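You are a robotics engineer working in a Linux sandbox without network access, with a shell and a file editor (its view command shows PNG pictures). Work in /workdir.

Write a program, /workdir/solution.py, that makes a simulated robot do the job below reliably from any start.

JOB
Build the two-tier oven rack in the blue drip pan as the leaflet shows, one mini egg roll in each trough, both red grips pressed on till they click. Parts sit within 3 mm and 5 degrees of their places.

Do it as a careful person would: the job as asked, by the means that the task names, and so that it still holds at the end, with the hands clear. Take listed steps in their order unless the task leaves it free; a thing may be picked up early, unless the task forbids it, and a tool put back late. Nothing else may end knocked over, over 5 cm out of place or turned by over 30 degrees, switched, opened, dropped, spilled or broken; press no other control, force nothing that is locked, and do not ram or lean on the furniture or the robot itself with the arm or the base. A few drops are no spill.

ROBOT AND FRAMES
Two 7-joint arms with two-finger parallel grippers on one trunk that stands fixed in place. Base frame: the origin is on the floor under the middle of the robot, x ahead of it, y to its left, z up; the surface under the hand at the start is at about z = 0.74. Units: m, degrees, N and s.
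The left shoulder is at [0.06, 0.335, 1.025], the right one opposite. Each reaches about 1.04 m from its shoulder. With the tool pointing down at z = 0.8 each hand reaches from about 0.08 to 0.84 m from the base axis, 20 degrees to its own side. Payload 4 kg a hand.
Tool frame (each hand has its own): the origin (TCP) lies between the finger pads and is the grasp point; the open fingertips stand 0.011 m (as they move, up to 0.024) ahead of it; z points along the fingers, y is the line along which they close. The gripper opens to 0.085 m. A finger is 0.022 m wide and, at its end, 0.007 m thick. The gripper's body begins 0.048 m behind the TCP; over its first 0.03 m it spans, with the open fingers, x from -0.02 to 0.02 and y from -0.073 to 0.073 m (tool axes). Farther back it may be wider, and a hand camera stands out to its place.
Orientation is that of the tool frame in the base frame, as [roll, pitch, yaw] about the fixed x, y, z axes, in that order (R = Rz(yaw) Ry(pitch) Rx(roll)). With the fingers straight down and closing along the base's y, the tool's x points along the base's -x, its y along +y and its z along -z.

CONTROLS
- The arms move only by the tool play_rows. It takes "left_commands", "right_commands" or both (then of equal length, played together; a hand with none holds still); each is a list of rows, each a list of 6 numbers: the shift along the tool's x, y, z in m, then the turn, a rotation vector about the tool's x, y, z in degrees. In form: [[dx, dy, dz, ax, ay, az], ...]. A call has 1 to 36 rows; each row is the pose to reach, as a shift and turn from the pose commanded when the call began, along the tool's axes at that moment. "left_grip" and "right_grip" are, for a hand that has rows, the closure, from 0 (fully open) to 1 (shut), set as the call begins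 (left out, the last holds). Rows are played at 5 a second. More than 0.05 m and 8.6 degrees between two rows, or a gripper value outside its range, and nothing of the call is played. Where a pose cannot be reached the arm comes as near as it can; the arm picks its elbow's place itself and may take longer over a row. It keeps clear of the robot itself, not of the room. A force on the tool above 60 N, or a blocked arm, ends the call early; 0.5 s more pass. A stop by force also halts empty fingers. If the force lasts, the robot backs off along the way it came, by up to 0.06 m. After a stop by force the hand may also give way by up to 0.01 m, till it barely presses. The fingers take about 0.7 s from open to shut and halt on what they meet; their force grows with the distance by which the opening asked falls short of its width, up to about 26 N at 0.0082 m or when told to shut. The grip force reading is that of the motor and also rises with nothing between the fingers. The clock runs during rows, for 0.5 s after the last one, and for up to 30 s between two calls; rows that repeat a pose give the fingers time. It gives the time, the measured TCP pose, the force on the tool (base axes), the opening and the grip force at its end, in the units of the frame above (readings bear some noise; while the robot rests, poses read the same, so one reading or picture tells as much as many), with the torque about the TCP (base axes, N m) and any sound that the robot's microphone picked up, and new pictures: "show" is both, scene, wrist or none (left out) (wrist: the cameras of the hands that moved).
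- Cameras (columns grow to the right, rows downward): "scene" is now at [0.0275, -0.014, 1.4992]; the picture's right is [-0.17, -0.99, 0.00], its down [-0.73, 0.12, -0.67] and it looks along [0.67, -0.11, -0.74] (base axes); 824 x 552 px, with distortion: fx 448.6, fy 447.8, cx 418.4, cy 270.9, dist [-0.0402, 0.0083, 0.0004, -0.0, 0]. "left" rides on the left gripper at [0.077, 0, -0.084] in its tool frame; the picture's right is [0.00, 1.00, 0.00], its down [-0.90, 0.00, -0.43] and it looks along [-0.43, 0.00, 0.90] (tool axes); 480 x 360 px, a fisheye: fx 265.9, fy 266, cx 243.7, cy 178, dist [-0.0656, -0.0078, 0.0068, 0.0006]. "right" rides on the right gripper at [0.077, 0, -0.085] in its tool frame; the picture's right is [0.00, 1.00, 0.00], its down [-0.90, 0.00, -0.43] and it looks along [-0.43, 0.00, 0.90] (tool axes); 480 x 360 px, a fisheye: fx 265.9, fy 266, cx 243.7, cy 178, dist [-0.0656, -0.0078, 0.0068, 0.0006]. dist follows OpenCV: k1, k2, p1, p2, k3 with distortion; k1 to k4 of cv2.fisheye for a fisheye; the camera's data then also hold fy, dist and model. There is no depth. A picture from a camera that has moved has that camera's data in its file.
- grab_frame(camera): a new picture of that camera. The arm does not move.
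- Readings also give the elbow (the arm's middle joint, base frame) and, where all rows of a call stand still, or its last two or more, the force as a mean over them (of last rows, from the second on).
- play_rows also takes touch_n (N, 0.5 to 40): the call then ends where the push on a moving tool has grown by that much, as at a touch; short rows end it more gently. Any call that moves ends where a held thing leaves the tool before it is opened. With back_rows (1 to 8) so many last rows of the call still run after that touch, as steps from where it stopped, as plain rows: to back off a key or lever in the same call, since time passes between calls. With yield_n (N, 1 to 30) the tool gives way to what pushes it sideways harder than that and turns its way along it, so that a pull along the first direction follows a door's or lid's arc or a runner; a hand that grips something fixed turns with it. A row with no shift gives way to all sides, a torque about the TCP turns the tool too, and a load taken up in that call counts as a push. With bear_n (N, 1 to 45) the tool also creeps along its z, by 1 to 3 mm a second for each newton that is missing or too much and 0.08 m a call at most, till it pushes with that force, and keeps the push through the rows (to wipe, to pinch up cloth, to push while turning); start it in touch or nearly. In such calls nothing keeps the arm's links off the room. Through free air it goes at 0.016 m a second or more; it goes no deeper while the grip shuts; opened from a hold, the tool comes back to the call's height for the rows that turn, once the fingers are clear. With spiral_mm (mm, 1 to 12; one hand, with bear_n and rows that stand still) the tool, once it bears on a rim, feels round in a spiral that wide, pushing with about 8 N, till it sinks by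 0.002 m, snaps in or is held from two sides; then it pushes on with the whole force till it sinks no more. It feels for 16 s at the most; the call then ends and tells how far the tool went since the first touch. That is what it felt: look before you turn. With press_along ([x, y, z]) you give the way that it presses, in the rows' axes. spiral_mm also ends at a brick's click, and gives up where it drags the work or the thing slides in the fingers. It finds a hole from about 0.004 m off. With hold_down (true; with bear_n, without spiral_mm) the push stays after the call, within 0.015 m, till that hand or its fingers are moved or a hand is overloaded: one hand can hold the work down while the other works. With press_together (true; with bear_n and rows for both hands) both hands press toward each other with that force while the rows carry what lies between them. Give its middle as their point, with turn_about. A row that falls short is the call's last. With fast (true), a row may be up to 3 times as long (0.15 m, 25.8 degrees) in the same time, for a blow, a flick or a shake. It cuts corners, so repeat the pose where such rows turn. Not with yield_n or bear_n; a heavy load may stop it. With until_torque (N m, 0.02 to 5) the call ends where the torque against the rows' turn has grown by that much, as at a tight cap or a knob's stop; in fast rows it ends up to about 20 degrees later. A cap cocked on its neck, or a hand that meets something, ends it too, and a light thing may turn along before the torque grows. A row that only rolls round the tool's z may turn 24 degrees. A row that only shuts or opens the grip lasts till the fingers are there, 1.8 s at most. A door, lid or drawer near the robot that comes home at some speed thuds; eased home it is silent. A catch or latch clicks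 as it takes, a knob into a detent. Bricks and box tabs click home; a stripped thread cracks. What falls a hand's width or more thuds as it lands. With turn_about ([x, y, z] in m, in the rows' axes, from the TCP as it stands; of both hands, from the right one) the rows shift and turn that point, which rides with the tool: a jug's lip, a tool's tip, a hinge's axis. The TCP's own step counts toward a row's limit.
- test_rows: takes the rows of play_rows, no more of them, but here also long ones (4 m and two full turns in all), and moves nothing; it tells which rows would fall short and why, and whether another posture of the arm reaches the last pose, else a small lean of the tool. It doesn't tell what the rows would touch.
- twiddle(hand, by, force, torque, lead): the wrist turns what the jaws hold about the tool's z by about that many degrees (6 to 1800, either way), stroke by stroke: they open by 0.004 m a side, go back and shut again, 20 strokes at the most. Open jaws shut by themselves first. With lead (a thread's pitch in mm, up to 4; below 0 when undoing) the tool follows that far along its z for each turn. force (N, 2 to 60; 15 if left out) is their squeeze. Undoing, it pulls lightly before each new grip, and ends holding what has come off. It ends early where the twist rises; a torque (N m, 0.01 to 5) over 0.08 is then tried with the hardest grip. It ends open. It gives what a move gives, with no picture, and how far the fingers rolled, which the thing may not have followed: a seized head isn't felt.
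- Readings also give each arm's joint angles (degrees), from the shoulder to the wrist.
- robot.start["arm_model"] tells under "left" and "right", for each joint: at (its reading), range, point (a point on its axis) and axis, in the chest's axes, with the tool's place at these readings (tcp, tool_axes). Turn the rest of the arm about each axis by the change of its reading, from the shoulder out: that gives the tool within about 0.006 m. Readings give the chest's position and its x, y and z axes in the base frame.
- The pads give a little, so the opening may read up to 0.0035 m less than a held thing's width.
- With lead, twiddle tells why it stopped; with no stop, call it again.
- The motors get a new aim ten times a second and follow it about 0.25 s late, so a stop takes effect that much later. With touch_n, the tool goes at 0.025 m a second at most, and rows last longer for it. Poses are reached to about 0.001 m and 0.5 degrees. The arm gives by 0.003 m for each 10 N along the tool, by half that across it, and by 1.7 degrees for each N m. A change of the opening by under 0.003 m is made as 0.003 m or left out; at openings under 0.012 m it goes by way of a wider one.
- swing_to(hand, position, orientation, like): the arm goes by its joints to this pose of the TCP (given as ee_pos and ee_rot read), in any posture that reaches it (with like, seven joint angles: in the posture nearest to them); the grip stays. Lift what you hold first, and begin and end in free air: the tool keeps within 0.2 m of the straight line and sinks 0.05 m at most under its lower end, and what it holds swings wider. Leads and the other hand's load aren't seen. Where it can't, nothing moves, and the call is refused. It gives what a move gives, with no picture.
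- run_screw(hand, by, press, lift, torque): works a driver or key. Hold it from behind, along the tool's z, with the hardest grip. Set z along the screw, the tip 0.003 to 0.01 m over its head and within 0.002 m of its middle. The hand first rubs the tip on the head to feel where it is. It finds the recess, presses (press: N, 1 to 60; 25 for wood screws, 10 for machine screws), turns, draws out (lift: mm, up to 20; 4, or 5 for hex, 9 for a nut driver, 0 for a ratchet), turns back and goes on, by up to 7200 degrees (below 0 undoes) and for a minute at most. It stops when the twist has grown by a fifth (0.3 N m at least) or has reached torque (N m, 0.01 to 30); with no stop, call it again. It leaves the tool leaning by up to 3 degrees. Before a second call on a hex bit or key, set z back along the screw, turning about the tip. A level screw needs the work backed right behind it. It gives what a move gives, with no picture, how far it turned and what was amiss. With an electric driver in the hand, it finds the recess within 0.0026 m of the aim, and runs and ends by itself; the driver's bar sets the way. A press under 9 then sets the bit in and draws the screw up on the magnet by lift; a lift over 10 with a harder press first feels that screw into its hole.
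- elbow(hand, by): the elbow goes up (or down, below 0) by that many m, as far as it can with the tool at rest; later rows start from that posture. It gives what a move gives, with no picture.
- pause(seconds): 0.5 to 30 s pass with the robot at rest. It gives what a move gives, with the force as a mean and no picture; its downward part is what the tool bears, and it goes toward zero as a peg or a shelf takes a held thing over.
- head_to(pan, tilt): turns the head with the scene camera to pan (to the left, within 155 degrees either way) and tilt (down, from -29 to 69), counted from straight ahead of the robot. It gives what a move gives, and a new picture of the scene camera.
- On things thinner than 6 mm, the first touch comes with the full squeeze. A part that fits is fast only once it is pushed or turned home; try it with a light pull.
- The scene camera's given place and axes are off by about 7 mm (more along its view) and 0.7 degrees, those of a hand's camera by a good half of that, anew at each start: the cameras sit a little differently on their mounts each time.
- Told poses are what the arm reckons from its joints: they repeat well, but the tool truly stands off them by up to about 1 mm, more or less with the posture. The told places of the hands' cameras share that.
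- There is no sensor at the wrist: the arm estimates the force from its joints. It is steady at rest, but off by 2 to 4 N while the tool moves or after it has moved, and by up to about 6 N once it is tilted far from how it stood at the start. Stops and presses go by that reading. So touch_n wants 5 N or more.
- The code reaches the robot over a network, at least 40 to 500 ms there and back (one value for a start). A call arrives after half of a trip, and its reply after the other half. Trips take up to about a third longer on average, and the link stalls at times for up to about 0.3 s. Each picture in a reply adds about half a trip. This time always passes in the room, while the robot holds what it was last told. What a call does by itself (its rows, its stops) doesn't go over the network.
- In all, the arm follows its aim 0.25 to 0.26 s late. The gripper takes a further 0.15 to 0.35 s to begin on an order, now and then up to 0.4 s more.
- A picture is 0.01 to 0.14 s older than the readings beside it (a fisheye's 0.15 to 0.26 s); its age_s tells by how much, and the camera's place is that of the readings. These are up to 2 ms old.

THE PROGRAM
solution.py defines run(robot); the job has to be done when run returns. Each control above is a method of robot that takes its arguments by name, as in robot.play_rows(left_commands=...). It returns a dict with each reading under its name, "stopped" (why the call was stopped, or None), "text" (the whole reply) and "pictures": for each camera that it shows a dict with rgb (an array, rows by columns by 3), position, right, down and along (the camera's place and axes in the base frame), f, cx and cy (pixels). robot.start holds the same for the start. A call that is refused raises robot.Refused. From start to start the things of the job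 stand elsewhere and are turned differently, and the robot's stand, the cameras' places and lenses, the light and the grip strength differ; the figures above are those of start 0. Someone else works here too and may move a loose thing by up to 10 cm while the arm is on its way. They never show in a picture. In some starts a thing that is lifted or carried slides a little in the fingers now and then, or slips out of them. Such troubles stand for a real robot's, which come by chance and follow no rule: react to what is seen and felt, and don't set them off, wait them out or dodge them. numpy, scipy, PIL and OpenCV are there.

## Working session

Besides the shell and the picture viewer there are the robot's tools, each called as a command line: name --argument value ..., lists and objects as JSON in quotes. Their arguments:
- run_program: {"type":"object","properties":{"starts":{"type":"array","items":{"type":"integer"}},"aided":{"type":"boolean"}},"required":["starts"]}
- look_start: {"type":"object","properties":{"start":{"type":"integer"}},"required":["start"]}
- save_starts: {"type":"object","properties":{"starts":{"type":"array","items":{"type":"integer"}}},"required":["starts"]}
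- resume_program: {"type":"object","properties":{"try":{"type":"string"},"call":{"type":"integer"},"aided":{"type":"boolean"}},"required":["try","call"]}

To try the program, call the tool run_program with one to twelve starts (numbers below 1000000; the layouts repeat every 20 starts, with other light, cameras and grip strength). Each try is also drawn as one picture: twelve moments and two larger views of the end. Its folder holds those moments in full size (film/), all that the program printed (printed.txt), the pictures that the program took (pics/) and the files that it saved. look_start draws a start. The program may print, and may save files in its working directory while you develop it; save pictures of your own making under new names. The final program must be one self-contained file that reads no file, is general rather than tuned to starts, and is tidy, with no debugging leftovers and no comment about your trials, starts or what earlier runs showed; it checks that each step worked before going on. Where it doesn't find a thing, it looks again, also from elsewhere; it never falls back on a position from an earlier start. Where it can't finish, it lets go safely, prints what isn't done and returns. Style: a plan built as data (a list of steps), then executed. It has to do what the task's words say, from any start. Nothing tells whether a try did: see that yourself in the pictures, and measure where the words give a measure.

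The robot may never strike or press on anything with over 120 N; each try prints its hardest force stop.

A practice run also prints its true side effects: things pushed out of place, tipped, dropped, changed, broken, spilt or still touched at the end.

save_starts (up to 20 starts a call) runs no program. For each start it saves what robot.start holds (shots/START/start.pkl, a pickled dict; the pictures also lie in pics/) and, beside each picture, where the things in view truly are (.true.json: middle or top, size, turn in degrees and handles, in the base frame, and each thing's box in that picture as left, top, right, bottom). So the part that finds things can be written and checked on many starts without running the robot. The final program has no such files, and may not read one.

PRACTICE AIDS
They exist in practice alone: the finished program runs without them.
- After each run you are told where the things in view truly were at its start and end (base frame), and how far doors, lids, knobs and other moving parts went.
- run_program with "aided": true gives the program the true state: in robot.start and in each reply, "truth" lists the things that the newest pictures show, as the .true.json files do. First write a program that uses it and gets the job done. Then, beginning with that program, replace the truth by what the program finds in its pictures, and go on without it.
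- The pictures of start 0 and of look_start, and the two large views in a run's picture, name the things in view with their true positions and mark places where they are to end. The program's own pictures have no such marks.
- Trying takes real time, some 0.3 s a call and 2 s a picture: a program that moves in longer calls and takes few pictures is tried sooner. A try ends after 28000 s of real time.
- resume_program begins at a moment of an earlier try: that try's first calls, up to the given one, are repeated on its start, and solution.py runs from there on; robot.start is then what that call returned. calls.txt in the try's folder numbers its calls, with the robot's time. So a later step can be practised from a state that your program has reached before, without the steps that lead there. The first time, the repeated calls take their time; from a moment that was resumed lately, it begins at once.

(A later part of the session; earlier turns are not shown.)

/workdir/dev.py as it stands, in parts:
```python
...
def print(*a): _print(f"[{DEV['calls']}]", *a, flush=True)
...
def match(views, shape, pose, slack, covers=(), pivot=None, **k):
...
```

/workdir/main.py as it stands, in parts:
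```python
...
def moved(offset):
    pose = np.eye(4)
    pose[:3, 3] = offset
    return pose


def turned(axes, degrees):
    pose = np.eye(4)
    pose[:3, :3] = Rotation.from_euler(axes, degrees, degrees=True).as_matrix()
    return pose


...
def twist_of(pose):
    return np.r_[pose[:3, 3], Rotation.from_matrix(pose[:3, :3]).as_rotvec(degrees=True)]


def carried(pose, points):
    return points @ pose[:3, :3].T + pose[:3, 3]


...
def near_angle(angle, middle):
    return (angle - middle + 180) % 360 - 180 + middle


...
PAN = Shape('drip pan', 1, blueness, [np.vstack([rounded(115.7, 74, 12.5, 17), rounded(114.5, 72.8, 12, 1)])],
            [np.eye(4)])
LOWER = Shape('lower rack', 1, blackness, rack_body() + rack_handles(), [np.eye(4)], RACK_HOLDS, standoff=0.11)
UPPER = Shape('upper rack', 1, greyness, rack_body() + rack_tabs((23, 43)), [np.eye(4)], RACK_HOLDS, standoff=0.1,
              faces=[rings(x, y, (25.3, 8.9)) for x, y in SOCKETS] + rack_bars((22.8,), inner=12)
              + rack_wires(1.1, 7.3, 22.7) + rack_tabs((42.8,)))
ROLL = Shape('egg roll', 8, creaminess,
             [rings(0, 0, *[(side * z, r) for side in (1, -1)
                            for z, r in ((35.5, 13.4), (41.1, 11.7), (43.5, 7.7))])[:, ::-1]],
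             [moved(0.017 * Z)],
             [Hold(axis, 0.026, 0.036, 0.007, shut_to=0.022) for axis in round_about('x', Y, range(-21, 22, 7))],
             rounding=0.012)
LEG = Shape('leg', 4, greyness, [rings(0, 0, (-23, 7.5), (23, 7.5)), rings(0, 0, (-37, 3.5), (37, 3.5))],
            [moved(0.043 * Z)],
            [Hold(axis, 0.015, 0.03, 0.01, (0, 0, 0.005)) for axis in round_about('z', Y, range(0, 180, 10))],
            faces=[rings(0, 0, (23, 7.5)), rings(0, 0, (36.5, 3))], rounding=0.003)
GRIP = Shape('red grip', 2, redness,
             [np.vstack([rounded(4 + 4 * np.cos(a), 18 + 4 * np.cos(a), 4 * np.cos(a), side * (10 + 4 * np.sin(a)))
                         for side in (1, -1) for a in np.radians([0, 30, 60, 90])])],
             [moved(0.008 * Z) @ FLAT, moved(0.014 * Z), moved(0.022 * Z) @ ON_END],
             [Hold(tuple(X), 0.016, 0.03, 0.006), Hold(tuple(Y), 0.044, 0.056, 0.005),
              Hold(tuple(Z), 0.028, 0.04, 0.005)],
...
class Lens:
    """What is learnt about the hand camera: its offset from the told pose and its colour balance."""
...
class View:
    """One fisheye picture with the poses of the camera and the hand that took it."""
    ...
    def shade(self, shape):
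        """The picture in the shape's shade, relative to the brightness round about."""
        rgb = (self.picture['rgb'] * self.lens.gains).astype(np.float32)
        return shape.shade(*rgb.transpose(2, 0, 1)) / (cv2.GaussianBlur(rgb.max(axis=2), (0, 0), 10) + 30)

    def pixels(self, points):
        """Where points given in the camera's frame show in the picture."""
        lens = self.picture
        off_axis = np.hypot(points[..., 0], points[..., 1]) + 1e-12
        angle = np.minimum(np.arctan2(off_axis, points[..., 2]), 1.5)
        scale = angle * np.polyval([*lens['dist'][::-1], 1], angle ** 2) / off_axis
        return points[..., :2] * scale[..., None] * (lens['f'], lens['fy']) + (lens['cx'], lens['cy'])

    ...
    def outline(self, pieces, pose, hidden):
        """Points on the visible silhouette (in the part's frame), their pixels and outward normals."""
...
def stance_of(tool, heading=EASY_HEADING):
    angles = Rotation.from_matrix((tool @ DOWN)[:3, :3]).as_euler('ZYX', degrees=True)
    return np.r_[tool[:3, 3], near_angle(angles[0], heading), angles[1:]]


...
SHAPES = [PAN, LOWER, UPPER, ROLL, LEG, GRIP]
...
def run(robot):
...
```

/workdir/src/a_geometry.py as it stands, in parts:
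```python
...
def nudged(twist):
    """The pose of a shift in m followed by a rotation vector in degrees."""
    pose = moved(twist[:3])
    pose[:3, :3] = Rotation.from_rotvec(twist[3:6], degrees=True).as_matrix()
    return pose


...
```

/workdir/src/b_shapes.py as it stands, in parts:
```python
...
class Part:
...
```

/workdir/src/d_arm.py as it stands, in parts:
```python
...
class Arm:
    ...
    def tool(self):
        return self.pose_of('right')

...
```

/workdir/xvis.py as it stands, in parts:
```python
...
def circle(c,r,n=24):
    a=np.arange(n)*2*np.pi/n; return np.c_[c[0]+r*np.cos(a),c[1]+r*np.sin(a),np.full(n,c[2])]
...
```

```bash
cd /workdir; cat dev.py; ls runs shots tmp
```

```text
# ================================================================ DEV HARNESS
import pickle, time, os
np.set_printoptions(suppress=True, linewidth=200, precision=2)
NAMES = {PAN: 'blue drip pan', LOWER: 'black lower rack', UPPER: 'silver upper rack', ROLL: 'mini egg roll', LEG: 'rack leg', GRIP: 'red grip'}
CENTRE = {PAN: .009, LOWER: .023, UPPER: .022}
DEV = dict(n=0, calls=0, truth=[], cases=[], views={}, bench=None, t0=time.process_time())
_print = print
def print(*a): _print(f"[{DEV['calls']}]", *a, flush=True)
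def true_of(shape, pose, truth):
    c = carried(pose, np.array([0, 0, CENTRE.get(shape, 0)]))
    L = [t for t in truth if t['name'] == NAMES[shape]]
    if not L: return None
    t = min(L, key=lambda t: norm(t['centre'] - c)); d = (c - t['centre']) * 1e3
    if shape is GRIP and norm(d) > 25: return None
    ax = pose[:3, 1 if shape is GRIP else 0]; yaw = np.degrees(np.arctan2(ax[1], ax[0]))
    if shape is GRIP and t['tilt'] > 45: yaw += 90
    return d, (0 if shape is LEG else near_angle(2 * (yaw - t['yaw']), 0) / 2), t
def err(shape, pose, truth):
    e = true_of(shape, pose, truth)
    return '-' if e is None else '(%.1f %.1f %.1f|%.1f t%d)' % (*e[0], e[1], e[2]['tilt'])
_play = Arm.play
def play(self, rows, side='right', **o):
    DEV['calls'] += 1
    try: return _play(self, rows, side, **o)
    finally:
        r = self.reading; x = [l[:170] for l in r['text'].split('\n') if not l.startswith(('left_', 'right_', 'chest', 'head pan', 'clock', 'right joints', 'left joints')) and 'as much as was asked' not in l and 'picture' not in l]
        if x: print('   text', x)
        DEV.setdefault('log', []).append((DEV['calls'], o, len(rows), {k: v for k, v in r.items() if k.startswith('right') or k in ('stopped', 'clock')}))
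Arm.play = play
_look = Arm.look
def look(self):
    v = _look(self); v.truth = self.reading.get('truth', []); v.id = DEV['calls']; b = DEV['bench']
    DEV['views'][v.id] = dict(picture={**v.picture, 'rgb': cv2.imencode('.png', v.picture['rgb'][..., ::-1])[1]}, tool=v.tool, gap=v.gap, truth=v.truth,
        parts=[(p.shape.name, p.pose.copy(), p.built, p is b.held) for p in b.parts], in_hand=b.in_hand, offset=self.lens.offset.copy(), gains=self.lens.gains)
    if b.held and v.truth: print('   load', b.held.shape.name, err(b.held.shape, v.tool @ b.in_hand, v.truth), 'gap %.1f F %.1f' % (self.gap * 1e3, self.squeeze))
    return v
Arm.look = look
_match = match
def match(views, shape, pose, slack, covers=(), pivot=None, **k):
    m = _match(views, shape, pose, slack, covers, pivot, **k)
    truth = [t for v in views for t in v.truth]
    DEV['cases'].append(dict(views=[v.id for v in views], shape=shape.name, pose=pose.copy(), slack=slack, covers=[(p.shape.name, p.pose.copy()) for p in covers], pivot=pivot, k=k, out=(m.pose.copy(), m.share, m.count), gains=views[0].lens.gains, offset=views[0].lens.offset.copy()))
    if len(views) == 1 or 'lens_slack' in k:
        print('   fit', shape.name, 'held' if pivot is not None else '', '%.2f/%d' % (m.share, m.count), 'moved %.1f %.1f' % tuple(np.array(apart(pose, m.pose)) * (1e3, 1)), err(shape, m.pose, truth), *([twist_of(m.lens_offset) * [1e3, 1e3, 1e3, 1, 1, 1], 'table %.4f' % m.pose[2, 3]] if 'lens_slack' in k else []))
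    e = true_of(shape, m.pose, truth)
    if CHEAT and len(views) == 1 and e is not None and (not convincing(m) or norm(e[0]) > 3.5):
        e0 = true_of(shape, pose, truth)
        if e0 is not None and norm(e0[0]) < 20:
            print('   CHEAT', shape.name); m.pose = turned_about(moved(-e0[0] * 1e-3 * (norm(e0[0]) > 1.5)) @ pose, -e0[1] * (abs(e0[1]) > 1)); m.share, m.count = 1, 99
    return m
_search = Bench.search
def search(self, shape, views):
    parts = _search(self, shape, views); truth = [t for v in views for t in v.truth]
    print('search', shape.name, len(parts), *[err(shape, p.pose, truth) if truth else p.place * 1e3 for p in parts])
    if CHEAT and truth and shape is not GRIP:
        T = {tuple(t['centre']): t for t in truth if t['name'] == NAMES[shape]}.values(); built = [p for p in self.parts if p.shape is shape and p.built]
        good = [p for p in parts if norm(true_of(shape, p.pose, truth)[0]) < 14]
        for t in T:
            if all(norm(p.place[:2] - t['centre'][:2]) > .02 for p in good + built):
                print('   CHEAT add', t['centre']); good.append(Part(shape, facing(moved(np.array(t['centre']) - Z * CENTRE.get(shape, 0)) @ turned('z', t['yaw']), X if shape is ROLL else -Y)))
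        parts = good
    return parts
Bench.search = search
_take = Builder.take
def take(self, part, move):
    if move.hold: print('take', part.shape.name, 'cost %.1f' % move.cost, stance_of(part.pose @ move.grasp), '->', stance_of(move.goal @ move.grasp))
    _take(self, part, move); print('   took gap %.1f F %.1f' % (self.arm.gap * 1e3, self.arm.squeeze), self.arm.reading['right_joint angles'])
Builder.take = take
_lower = Builder.lower
def lower(self, goal, entry, force):
    r = _lower(self, goal, entry, force); print('   lowered short %.1f' % (r * 1e3), self.arm.reading['right_ft_force'], self.arm.reading['right_joint angles']); return r
Builder.lower = lower
_init = Bench.__init__
def init(self, robot):
    _init(self, robot); DEV['bench'] = self
Bench.__init__ = init
_run = run
CHEAT = True
def run(robot):
    try: _run(robot)
    finally:
        pickle.dump({k: DEV[k] for k in ('cases', 'views', 'log')}, open('dev.pkl', 'wb'))
        _print('\n' * 3 + '.' * 1500); print('cpu %.0f' % (time.process_time() - DEV['t0']), 'views', len(DEV['views']))
runs:
002_start0
003_start0
004_start0
004_start5
004_start8
005_start0
006_start0
007_start0
008_start0
009_start0
010_start0
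011_start0
012_start0

shots:
0
1
10
11
12
13
14
15
16
17
18
19
2
3
4
5
6
7
8
9

tmp:
a.png
b.png
ba1.py
c.png
g1.py
hand.py
leaf.py
leaf2.py
m0.png
m1.png
m2.png
m3.png
m4.png
mont.py
ortho.py
t_col.py
t_detect.py
t_shade.py
truth.py
```

```bash
cd /workdir; ls runs/012_start0 runs/012_start0/pics | head -60; cat runs/012_start0/printed.txt | cut -c1-260 | head -90; cat tmp/mont.py; ls shots/0 shots/0/pics
```

```text
runs/012_start0:
calls.txt
dev.pkl
film
film.png
pics
printed.txt
solution.py

runs/012_start0/pics:
000_left.json
000_left.png
000_right.json
000_right.png
000_scene.json
000_scene.png
004_right.json
004_right.png
006_right.json
006_right.png
009_right.json
009_right.png
011_right.json
011_right.png
015_right.json
015_right.png
017_right.json
017_right.png
021_right.json
021_right.png
024_right.json
024_right.png
027_right.json
027_right.png
029_right.json
029_right.png
033_right.json
033_right.png
036_right.json
036_right.png
044_right.json
044_right.png
052_right.json
052_right.png
055_right.json
055_right.png
064_right.json
064_right.png
072_right.json
072_right.png
075_right.json
075_right.png
084_right.json
084_right.png
093_right.json
093_right.png
095_right.json
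095_right.png
[9] search drip pan 1 (4.9 -3.4 0.0|-0.2 t0)
[9] search lower rack 1 (4.3 -5.5 0.0|0.4 t0)
[9] search upper rack 1 (2.6 -3.8 0.0|-0.1 t0)
[9] search egg roll 3 (5.5 -4.3 -0.0|-0.5 t0) (6.3 -3.9 -0.0|-0.0 t0) (5.1 -4.0 -0.0|-0.7 t0)
[9]    CHEAT add [0.518, 0.224, 0.757]
[9]    CHEAT add [0.524, 0.172, 0.757]
[9]    CHEAT add [0.53, 0.121, 0.757]
[9]    CHEAT add [0.536, 0.069, 0.757]
[9]    CHEAT add [0.655, 0.083, 0.757]
[9] search leg 4 (230.4 -331.7 0.0|0.0 t0) (4.3 -4.3 0.0|0.0 t0) (4.7 -4.8 0.0|0.0 t0) (4.7 -4.0 0.0|0.0 t0)
[9]    CHEAT add [0.473, -0.132, 0.783]
[9] search red grip 2 - (3.9 -5.2 0.0|-0.1 t90)
[21]    fit lower rack  0.96/4636 moved 5.4 0.6 (0.7 -1.8 -1.6|1.0 t0) [-3.2  -2.96  2.02  0.11  0.17 -0.38] table 0.7384
[23]    fit drip pan  1.00/287 moved 3.9 0.5 (1.5 -1.6 -2.4|0.4 t0)
[23] take lower rack cost 0.0 [  0.46  -0.43   0.77 -93.62   0.     0.  ] -> [  0.63  -0.15   0.77 -75.64   0.     0.  ]
[25]    fit lower rack  0.97/821 moved 5.4 0.7 (0.7 -1.5 -1.4|1.0 t0)
[29]    took gap 54.0 F 25.2 [-41.0, 41.6, -40.2, 111.3, 39.9, 41.9, 64.1]
[31]    load lower rack (-0.2 -0.9 -2.3|0.1 t0) gap 54.0 F 25.6
[31]    fit lower rack held 0.95/943 moved 0.9 0.3 (0.6 -0.6 -2.2|0.2 t0)
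[31]    fit drip pan  0.98/188 moved 0.3 0.1 (1.5 -1.8 -2.4|0.3 t0)
[35]    lowered short 0.7 [-0.6, -1.8, 1.7] [-0.6, 61.6, -39.7, 70.9, 39.8, 60.9, 61.1]
[38]    fit drip pan  1.00/230 moved 0.5 0.1 (1.5 -1.3 -2.4|0.4 t0)
[38]    fit lower rack  0.85/685 moved 1.5 0.1 (1.6 -1.1 -2.0|0.2 t0)
[38] done: lower rack into the pan
[38] take egg roll cost 3.7 [   0.64    0.23    0.78 -178.52   19.38  -14.86] -> [   0.61   -0.09    0.79 -170.82   19.38  -14.86]
[40]    fit egg roll  0.81/88 moved 3.7 0.3 (2.8 -1.8 -1.6|-0.2 t0)
[40]    CHEAT egg roll
[45]    took gap 23.6 F 2.6 [40.9, 65.6, -13.9, 45.5, 20.0, 46.5, -51.2]
[47]    load egg roll (-0.5 -1.4 -0.1|-0.5 t1) gap 23.6 F 2.6
[47]    fit egg roll held 0.78/71 moved 2.8 1.0 (2.1 -0.4 -0.5|-0.1 t1)
[47]    fit lower rack  0.83/523 moved 1.7 0.1 (3.1 -1.4 -1.3|0.2 t0)
[47]    CHEAT lower rack
[54]    fit lower rack  0.80/700 moved 2.9 0.0 (2.8 -0.7 -0.5|0.2 t0)
[54]    fit egg roll  0.88/96 moved 2.0 0.2 (2.7 -0.8 0.0|0.5 t4)
[54] done: egg roll into the lower trough at -66 mm
[54] take egg roll cost 3.7 [   0.64    0.18    0.77 -174.87   14.89   -7.24] -> [   0.62   -0.13    0.79 -167.69   14.89   -7.24]
[56]    fit egg roll  0.80/87 moved 3.9 0.2 (3.1 -1.7 -1.6|0.2 t0)
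[56]    CHEAT egg roll
[62]    took gap 23.6 F 2.6 [38.3, 67.4, -15.1, 39.2, 19.5, 59.0, -43.9]
[64]    load egg roll (-0.3 -1.1 -0.8|-0.1 t1) gap 23.6 F 2.6
[64]    fit egg roll held 0.75/66 moved 5.1 7.9 (2.3 -0.2 -5.1|0.8 t1)
[64]    CHEAT egg roll
[64]    fit lower rack  0.77/553 moved 0.9 0.1 (2.3 -1.1 -1.1|0.3 t0)
[71]    fit lower rack  0.73/609 moved 0.4 0.0 (2.4 -0.9 -1.4|0.3 t0)
[71]    fit egg roll  0.90/99 moved 3.7 0.6 (2.5 -1.8 -1.1|-0.3 t3)
[71] egg roll into the lower trough at -22 mm: the egg roll sits 3.6 mm and 0.6 degrees off its place
[71] take egg roll cost 5.6 [   0.65    0.13    0.77 -173.7    15.      0.  ] -> [   0.62   -0.13    0.78 -165.7    15.      0.  ]
[73]    fit egg roll  0.67/74 moved 3.3 1.2 (3.2 -1.3 -1.6|0.5 t0)
[73]    CHEAT egg roll
[78]    text ['stopped in row 4 (right hand): the held thing left the tool; the commanded pose is now the measured one']
[78] egg roll into the lower trough at -22 mm: stopped in row 4 (right hand): the held thing left the tool; the commanded pose is now the measured one



....................................................................................................................................................................................................................................................................
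[78] cpu 9 views 21
import cv2,sys,numpy as np,pickle
# mont.py out scale cols files...
out,sc,cols=sys.argv[1],float(sys.argv[2]),int(sys.argv[3]); ims=[]
for f in sys.argv[4:]:
    if f.endswith('.pkl'):
        r=pickle.load(open(f,'rb')); im=list(r['pictures'].values())[0]['rgb'][:,:,::-1].copy()
    else: im=cv2.imread(f)
    if im.shape[:2]!=(360,480) and ims and ims[0].shape[:2]!=(int(im.shape[0]*sc),int(im.shape[1]*sc)): im=cv2.resize(im,(ims[0].shape[1],ims[0].shape[0]))
    else: im=cv2.resize(im,None,fx=sc,fy=sc,interpolation=cv2.INTER_CUBIC)
    cv2.putText(im,f.split('/')[-1],(5,15),0,0.5,(0,255,255),1); ims.append(im)
while len(ims)%cols: ims.append(ims[0]*0)
cv2.imwrite(out,np.vstack([np.hstack(ims[i:i+cols]) for i in range(0,len(ims),cols)]))
shots/0:
pics
start.pkl

shots/0/pics:
000_left.json
000_left.png
000_left.true.json
000_right.json
000_right.png
000_right.true.json
000_scene.json
000_scene.png
000_scene.true.json
```

View /workdir/start0/pics/000_scene.png

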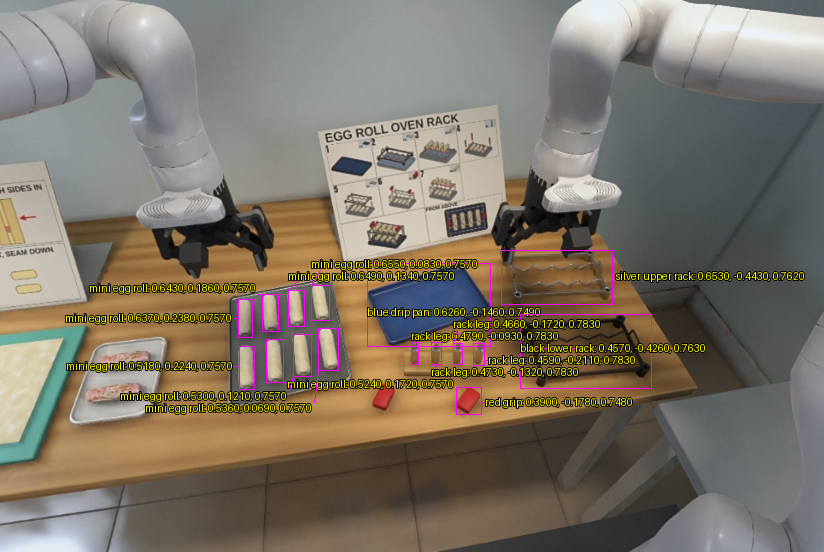

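```bash
cd /workdir; P=runs/012_start0/pics; python tmp/mont.py tmp/a.png 1 4 $P/004_right.png $P/006_right.png $P/009_right.png $P/011_right.png $P/015_right.png $P/017_right.png $P/021_right.png $P/024_right.png $P/027_right.png $P/029_right.png $P/033_right.png $P/036_right.png;  python tmp/mont.py tmp/b.png 1.3 3 $P/044_right.png $P/052_right.png $P/055_right.png $P/064_right.png $P/072_right.png $P/075_right.png $P/084_right.png $P/093_right.png $P/095_right.png; tail -30 runs/012_start0/calls.txt | cut -c1-250
```

```text
49 119.4 s play_rows
50 120.5 s play_rows
51 122.9 s play_rows
52 124.3 s play_rows
53 125.7 s play_rows
54 126.7 s play_rows
55 130.4 s play_rows
56 131.4 s play_rows
57 132.7 s play_rows
58 133.9 s play_rows
59 135.1 s play_rows
60 137.9 s play_rows
61 139.5 s play_rows
62 141.1 s play_rows
63 144.5 s play_rows
64 145.5 s play_rows
65 146.9 s play_rows
66 148.1 s play_rows
67 149.3 s play_rows
68 151.7 s play_rows
69 153.1 s play_rows
70 154.4 s play_rows
71 155.5 s play_rows
72 159.1 s play_rows
73 160.0 s play_rows
74 161.4 s play_rows
75 162.6 s play_rows
76 165.4 s play_rows
77 166.8 s play_rows
78 168.4 s play_rows
```

View /workdir/tmp/a.png

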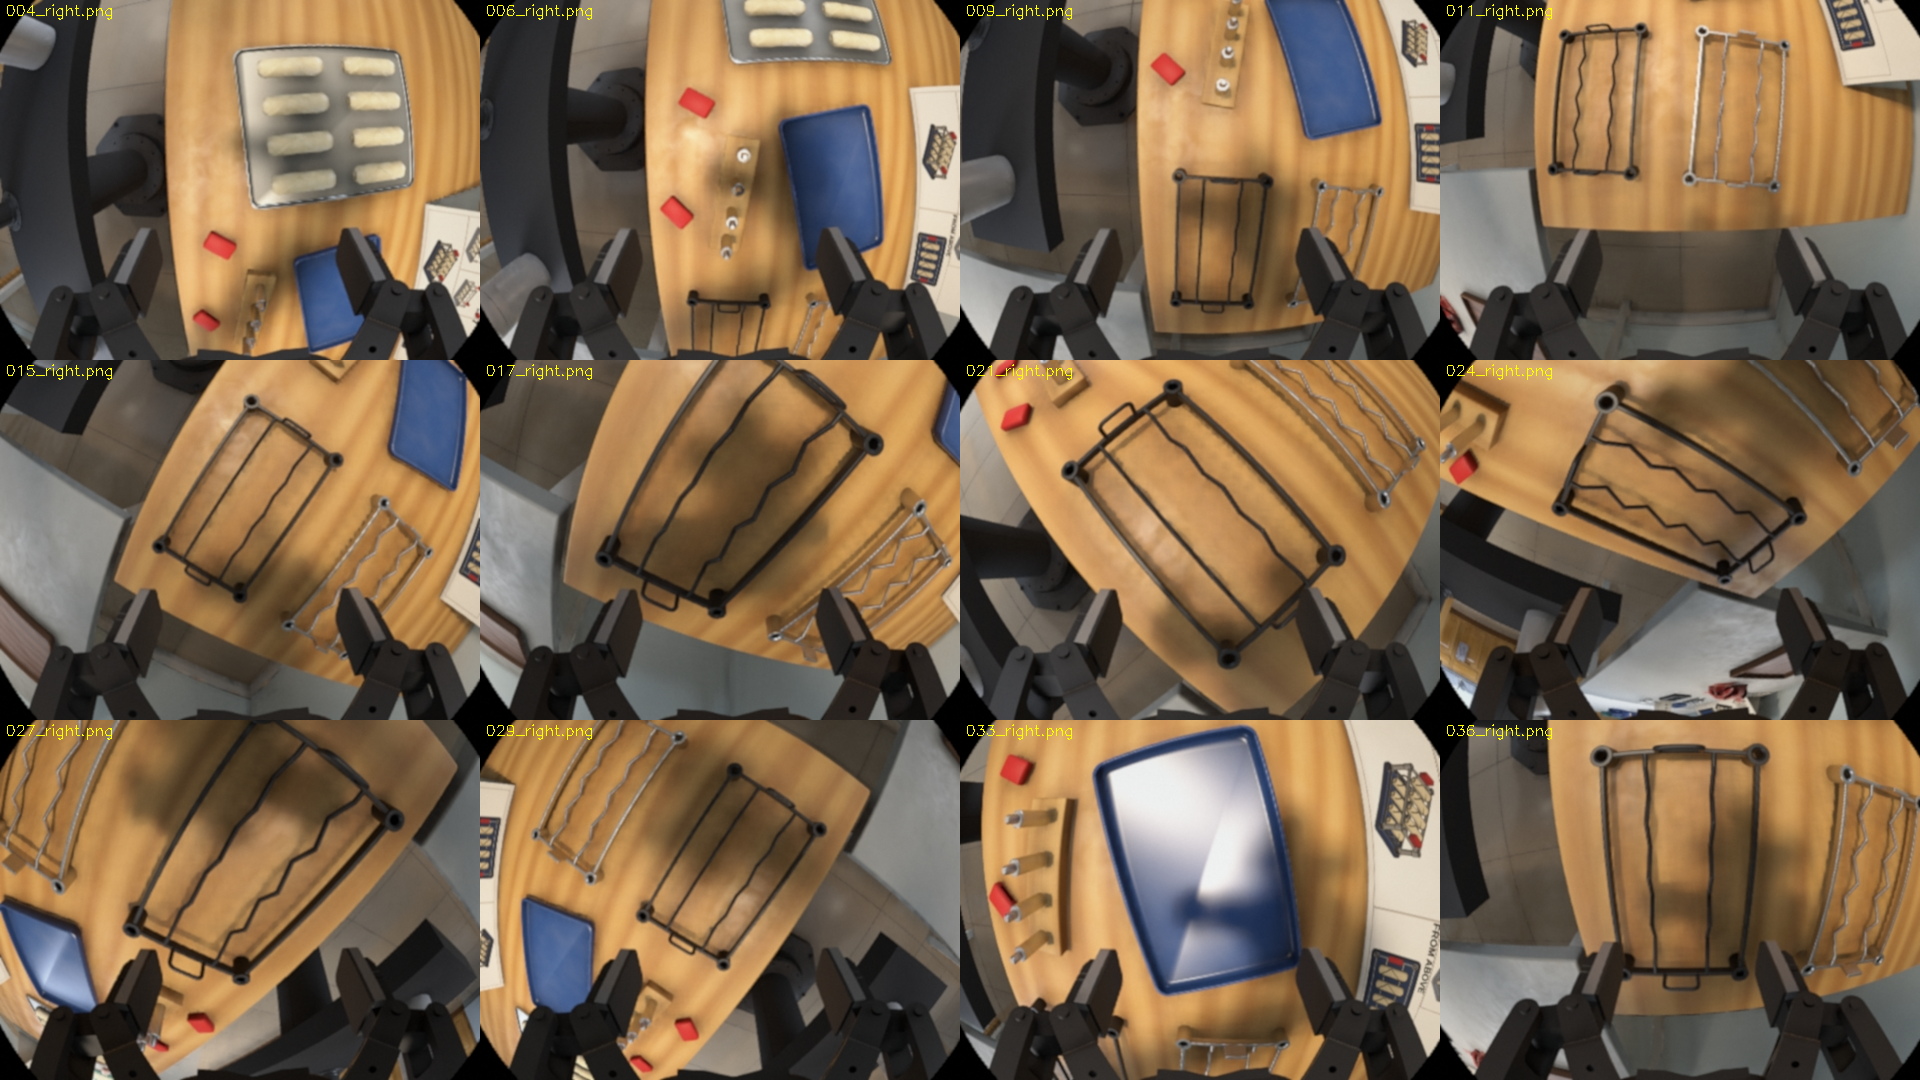

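View /workdir/tmp/b.png

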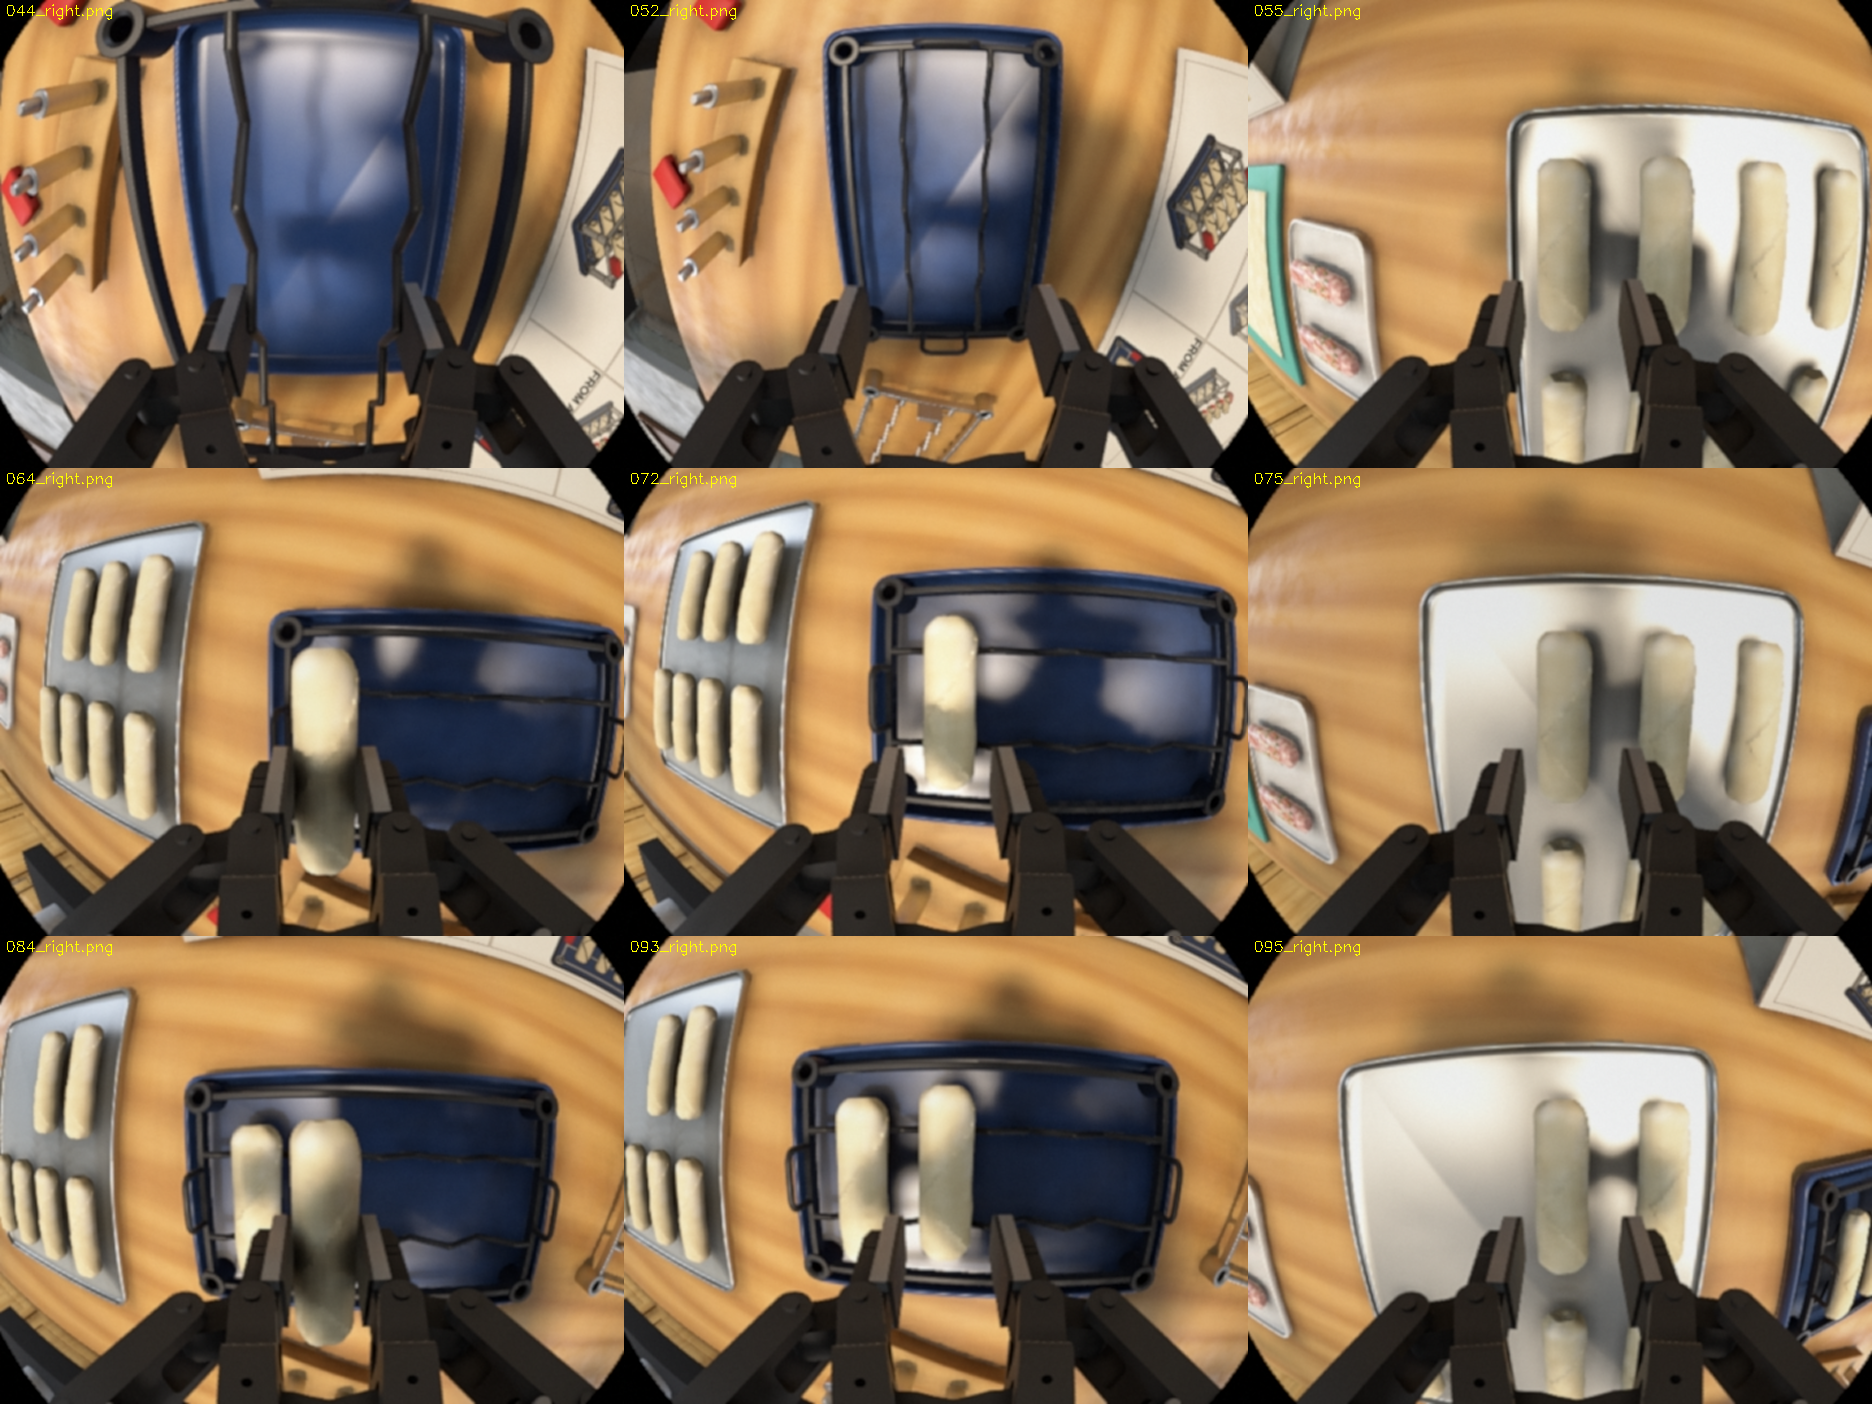

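```bash
cd /workdir; cat > off.py <<'EOF'
"""offline helpers on dev.pkl files"""
import sys, pickle, glob, time
sys.path.insert(0,'/workdir')
from main import *
import main
np.set_printoptions(suppress=True, linewidth=200, precision=2)
SH={s.name:s for s in SHAPES}
NAMES = {PAN: 'blue drip pan', LOWER: 'black lower rack', UPPER: 'silver upper rack', ROLL: 'mini egg roll', LEG: 'rack leg', GRIP: 'red grip'}
CENTRE = {PAN: .009, LOWER: .023, UPPER: .022}
def load(run):
    d=pickle.load(open(glob.glob(f'/workdir/runs/{run}*/dev.pkl')[0] if not run.endswith('.pkl') else run,'rb'))
    return d
def view(d,i,lens=None):
    r=d['views'][i]; p=dict(r['picture']); p['rgb']=cv2.imdecode(p['rgb'],1)[...,::-1].copy()
    v=View(p,r['tool'],r['gap'],lens or Lens(r['offset'].copy(),r['gains'])); v.truth=r['truth']; v.id=i; v.rec=r
    return v
def true_of(shape, pose, truth):
    c = carried(pose, np.array([0, 0, CENTRE.get(shape, 0)]))
    L = [t for t in truth if t['name'] == NAMES[shape]]
    if not L: return None
    t = min(L, key=lambda t: norm(t['centre'] - c)); d = (c - t['centre']) * 1e3
    if shape is GRIP and norm(d) > 25: return None
    ax = pose[:3, 1 if shape is GRIP else 0]; yaw = np.degrees(np.arctan2(ax[1], ax[0]))
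    if shape is GRIP and t['tilt'] > 45: yaw += 90
    return d, (0 if shape is LEG else near_angle(2 * (yaw - t['yaw']), 0) / 2), t
def err(shape, pose, truth):
    e = true_of(shape, pose, truth)
    return '-' if e is None else '(%.1f %.1f %.1f|%.1f t%d)' % (*e[0], e[1], e[2]['tilt'])
def true_pose(shape,t):
    return moved(np.array(t['centre']) - Z * CENTRE.get(shape, 0)) @ turned('z', t['yaw'])
def draw(v,items,sc=2,crop=None,img=None):
    im=cv2.resize((v.picture['rgb'] if img is None else img)[...,::-1],None,fx=sc,fy=sc,interpolation=cv2.INTER_CUBIC)
    for shape,pose,col in items:
        _,px,_=v.outline(shape.faces or shape.solid,pose,v.blind)
        for p in px: cv2.circle(im,tuple(np.round((p+.5)*sc-.5).astype(int)),1,col,-1)
    if crop: im=im[crop[1]*sc:crop[3]*sc,crop[0]*sc:crop[2]*sc]
    return im
def tile(ims,cols,out):
    h=max(i.shape[0] for i in ims); w=max(i.shape[1] for i in ims)
    ims=[np.pad(i,((0,h-i.shape[0]),(0,w-i.shape[1]),(0,0))) for i in ims]
    while len(ims)%cols: ims.append(ims[0]*0)
    cv2.imwrite(out,np.vstack([np.hstack(ims[i:i+cols]) for i in range(0,len(ims),cols)]))
EOF
cat > tmp/t1.py <<'EOF'
from off import *
d=load('012'); print(list(d['views']))
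v=view(d,2 if 2 in d['views'] else list(d['views'])[0])
for t in view(d,list(d['views'])[5]).truth: print(t)
print({k:x for k,x in v.picture.items() if k!='rgb'})
for i in d['views']:
    v=view(d,i); print(i, twist_of(inv(v.tool)@v.told)*[1e3,1e3,1e3,1,1,1], stance_of(v.tool), v.picture.get('age_s'))
EOF
PYTHONPATH=. python tmp/t1.py
```

```text
Traceback (most recent call last):
  File "/workdir/tmp/t1.py", line 1, in <module>
    from off import *
  File "/workdir/off.py", line 4, in <module>
    from main import *
  File "/workdir/main.py", line 11, in <module>
    import cv2
ModuleNotFoundError: No module named 'cv2'
```

```bash
cd /workdir; cat > tmp/t2.py <<'EOF'
from off import *
d=load('012')
ids=[11,13,15,17,19,21]
MOUNT=moved([0.077,0,-0.084])@turned('y',-25.3)@turned('z',90)
v=view(d,3); print(twist_of(MOUNT), np.round(inv(v.tool)@v.told,4))
cs=[c for c in d['cases'] if len(c['views'])==1]
cal=[c for c in d['cases'] if 'lens_slack' in c['k']][0]
allv=[view(d,i) for i in d['views']]
rel=np.mean([twist_of(inv(MOUNT)@inv(v.tool)@v.told) for v in allv],axis=0); print('rel',rel*[1e3,1e3,1e3,1,1,1])
for mode in ('told','tool','toolpos'):
  for zs in (0.002,0.00001):
    lens=Lens(np.eye(4),cal['gains'])
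    def V(i):
        v=view(d,i,lens)
        if mode=='tool': v.told=v.tool@MOUNT@nudged(rel)
        if mode=='toolpos': v.told[:3,3]=(v.tool@MOUNT@nudged(rel))[:3,3]
        return v
    vs=[V(i) for i in ids]
    m=match(vs,LOWER,cal['pose'],np.array([.01,.01,zs,0,0,5]),lens_slack=np.repeat([.005,.5],3),spans=(14,10,8,6,4,3,2,2))
    print(mode,zs,'%.3f %d'%(m.share,m.count),err(LOWER,m.pose,vs[0].truth),twist_of(m.lens_offset)*[1e3,1e3,1e3,1,1,1])
    lens.offset=m.lens_offset
    print('   per view',*[err(LOWER,match([v],LOWER,m.pose,np.array([.003,.003,.003,0,0,2])).pose,v.truth) for v in vs])
    out=[]
    for c in cs:
        if c['pivot'] is None:
            v=V(c['views'][0]); s=SH[c['shape']]; p=c['pose'].copy(); p[2,3]+=m.pose[2,3]-0.7384
            f=match([v],s,p,c['slack'],[Part(SH[n],q) for n,q in c['covers']]); out.append(s.name[:3]+err(s,f.pose,v.truth))
    print('   ',*out)
EOF
./py.sh tmp/t2.py
```

```text
[  0.08   0.    -0.08 -19.84 -19.84  88.4 ] [[ 0.   -0.9  -0.43  0.08]
 [ 1.    0.    0.    0.  ]
 [-0.   -0.43  0.9  -0.08]
 [ 0.    0.    0.    1.  ]]
rel [ 0.66  0.01  0.05 -0.16  0.05  0.01]
told 0.002 0.958 4636 (0.7 -1.8 -1.6|1.0 t0) [-3.2  -2.96  2.02  0.11  0.17 -0.38]
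   per view (1.0 -2.0 -1.7|1.0 t0) (0.7 -1.9 -1.6|1.1 t0) (0.7 -0.9 -1.8|1.0 t0) (0.7 -2.1 -1.6|0.9 t0) (0.6 -1.9 -1.7|1.0 t0) (1.0 -2.2 -1.5|0.9 t0)
    dri(1.5 -1.6 -2.4|0.4 t0) low(0.7 -1.5 -1.4|1.0 t0) dri(1.5 -1.8 -2.4|0.3 t0) dri(1.5 -1.3 -2.3|0.4 t0) low(1.6 -1.1 -2.0|0.2 t0) egg(2.8 -1.8 -1.6|-0.2 t0) low(3.1 -1.4 -1.3|0.2 t0) low(2.8 -0.7 -0.5|0.2 t0) egg(2.7 -0.8 0.0|0.5 t4) egg(3.1 -1.7 -1.6|0.2 t0) low(2.3 -1.1 -1.1|0.3 t0) low(2.4 -0.9 -1.4|0.3 t0) egg(2.5 -1.8 -1.1|-0.3 t3) egg(3.2 -1.3 -1.6|0.5 t0)
told 1e-05 0.961 4659 (0.7 -1.9 -0.0|1.1 t0) [-2.38 -2.27  0.52  0.12  0.02 -0.59]
   per view (1.1 -2.3 -0.1|1.1 t0) (0.7 -1.6 0.0|1.2 t0) (0.2 -1.5 -0.3|1.2 t0) (1.3 -1.8 -0.1|1.1 t0) (0.6 -2.3 -0.2|1.1 t0) (0.9 -2.0 0.1|1.1 t0)
    dri(1.5 -1.8 -0.8|0.5 t0) low(0.9 -1.5 0.3|1.2 t0) dri(1.7 -1.8 -0.8|0.4 t0) dri(1.6 -1.3 -0.8|0.5 t0) low(1.8 -1.0 -0.4|0.3 t0) egg(2.3 -2.6 0.0|0.0 t0) low(3.0 -2.1 0.0|0.4 t0) low(2.6 -1.4 0.7|0.4 t0) egg(2.4 -1.7 1.6|0.7 t4) egg(2.8 -2.4 -0.0|0.4 t0) low(2.1 -1.6 0.3|0.5 t0) low(2.2 -1.4 0.0|0.5 t0) egg(2.3 -2.5 0.5|-0.1 t3) egg(2.9 -1.8 -0.0|0.7 t0)
tool 0.002 0.956 4636 (-0.6 -1.5 -1.1|1.0 t0) [-4.03 -2.61  1.68  0.07  0.18 -0.38]
   per view (-0.6 -1.6 -1.4|1.0 t0) (-0.6 -1.8 -1.3|1.1 t0) (-0.7 -0.3 -1.3|1.0 t0) (-0.4 -1.8 -1.0|1.0 t0) (-0.6 -1.4 -1.0|1.0 t0) (-0.6 -1.8 -1.0|0.9 t0)
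    dri(-0.2 -1.3 -2.0|0.4 t0) low(-0.4 -1.5 -0.9|1.1 t0) dri(0.4 -1.7 -1.9|0.3 t0) dri(-0.1 -1.0 -1.9|0.4 t0) low(0.1 -0.7 -1.5|0.2 t0) egg(1.6 -1.5 -1.1|-0.2 t0) low(1.9 -0.9 -0.7|0.1 t0) low(1.5 -0.5 0.2|0.2 t0) egg(1.3 -0.6 0.5|0.5 t4) egg(1.7 -1.6 -1.1|0.2 t0) low(1.0 -0.8 -0.7|0.3 t0) low(0.9 -0.6 -0.9|0.3 t0) egg(1.0 -1.4 -0.6|-0.2 t3) egg(2.0 -1.0 -1.2|0.5 t0)
tool 1e-05 0.965 4678 (-0.7 -1.5 -0.0|1.2 t0) [-3.47 -2.13  0.66  0.07  0.1  -0.61]
   per view (-0.6 -1.8 -0.3|1.2 t0) (-0.6 -1.6 -0.2|1.2 t0) (-0.9 -0.8 -0.3|1.2 t0) (0.0 -1.7 0.1|1.2 t0) (-0.7 -1.7 0.0|1.2 t0) (-0.7 -1.6 0.0|1.1 t0)
    dri(-0.2 -1.5 -0.8|0.6 t0) low(-0.2 -1.6 0.2|1.3 t0) dri(0.6 -1.7 -0.8|0.5 t0) dri(0.0 -1.0 -0.8|0.6 t0) low(0.3 -0.7 -0.4|0.4 t0) egg(1.3 -2.2 0.0|-0.0 t0) low(2.0 -1.5 0.2|0.4 t0) low(1.5 -1.0 1.1|0.5 t0) egg(1.1 -1.2 1.6|0.7 t4) egg(1.5 -2.1 -0.0|0.4 t0) low(1.0 -1.2 0.3|0.6 t0) low(0.8 -1.0 0.1|0.5 t0) egg(0.9 -1.9 0.5|0.0 t3) egg(1.8 -1.4 -0.0|0.7 t0)
toolpos 0.002 0.964 4665 (-0.3 -1.5 -1.1|0.8 t0) [-3.44 -2.33  1.6   0.15  0.07 -0.24]
   per view (-0.1 -1.7 -1.3|0.8 t0) (-0.3 -1.7 -1.2|0.9 t0) (-0.3 -0.6 -1.2|0.9 t0) (-0.2 -1.9 -1.1|0.8 t0) (-0.4 -1.5 -1.2|0.8 t0) (-0.1 -1.8 -1.0|0.8 t0)
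    dri(0.2 -1.5 -1.9|0.2 t0) low(-0.0 -1.4 -0.9|0.9 t0) dri(0.5 -1.7 -1.9|0.1 t0) dri(0.3 -1.2 -1.9|0.2 t0) low(0.5 -0.9 -1.4|0.0 t0) egg(1.6 -1.8 -1.1|-0.3 t0) low(1.8 -1.0 -0.8|0.0 t0) low(1.4 -0.6 0.1|0.0 t0) egg(1.5 -0.7 0.5|0.3 t4) egg(1.8 -1.7 -1.1|0.1 t0) low(1.1 -1.0 -0.8|0.2 t0) low(1.0 -0.7 -0.9|0.2 t0) egg(1.2 -1.6 -0.6|-0.4 t3) egg(2.3 -1.1 -1.2|0.4 t0)
toolpos 1e-05 0.969 4691 (-0.3 -1.6 -0.0|1.0 t0) [-2.88 -1.8   0.59  0.16 -0.02 -0.45]
   per view (-0.0 -1.9 -0.2|1.0 t0) (-0.3 -1.5 -0.1|1.0 t0) (-0.6 -1.1 -0.2|1.1 t0) (0.2 -1.7 -0.1|0.9 t0) (-0.4 -1.7 -0.1|0.9 t0) (-0.2 -1.6 0.0|1.0 t0)
    dri(0.3 -1.6 -0.8|0.4 t0) low(0.1 -1.4 0.2|1.0 t0) dri(0.7 -1.7 -0.8|0.3 t0) dri(0.4 -1.2 -0.7|0.3 t0) low(0.6 -0.9 -0.3|0.2 t0) egg(1.3 -2.4 0.0|-0.1 t0) low(1.8 -1.5 0.0|0.2 t0) low(1.4 -1.1 0.9|0.2 t0) egg(1.2 -1.3 1.6|0.5 t4) egg(1.6 -2.2 -0.0|0.2 t0) low(1.1 -1.4 0.2|0.4 t0) low(0.9 -1.0 0.1|0.4 t0) egg(1.1 -2.1 0.5|-0.2 t3) egg(2.0 -1.4 -0.0|0.5 t0)
```

```bash
cd /workdir; cat > tmp/t3.py <<'EOF'
from off import *
d=load('012'); ims=[]
for c in d['cases']:
    if c['shape']=='egg roll' and len(c['views'])==1:
        v=view(d,c['views'][0],Lens(c['offset'],c['gains'])); s=ROLL
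        px=v.pixels(carried(inv(v.camera),c['out'][0][None,:3,3]))[0].astype(int)
        crop=(max(px[0]-45,0),max(px[1]-110,0),px[0]+45,px[1]+110)
        sh=np.repeat((v.shade(s)*150+100).clip(0,255).astype(np.uint8)[...,None],3,2)
        ims+= [draw(v,[(s,c['out'][0],(0,0,255))],3,crop), draw(v,[],3,crop,sh)]
tile(ims,7 if 0 else 8,'tmp/a.png')
EOF
./py.sh tmp/t3.py
```

```text
(no output)
```

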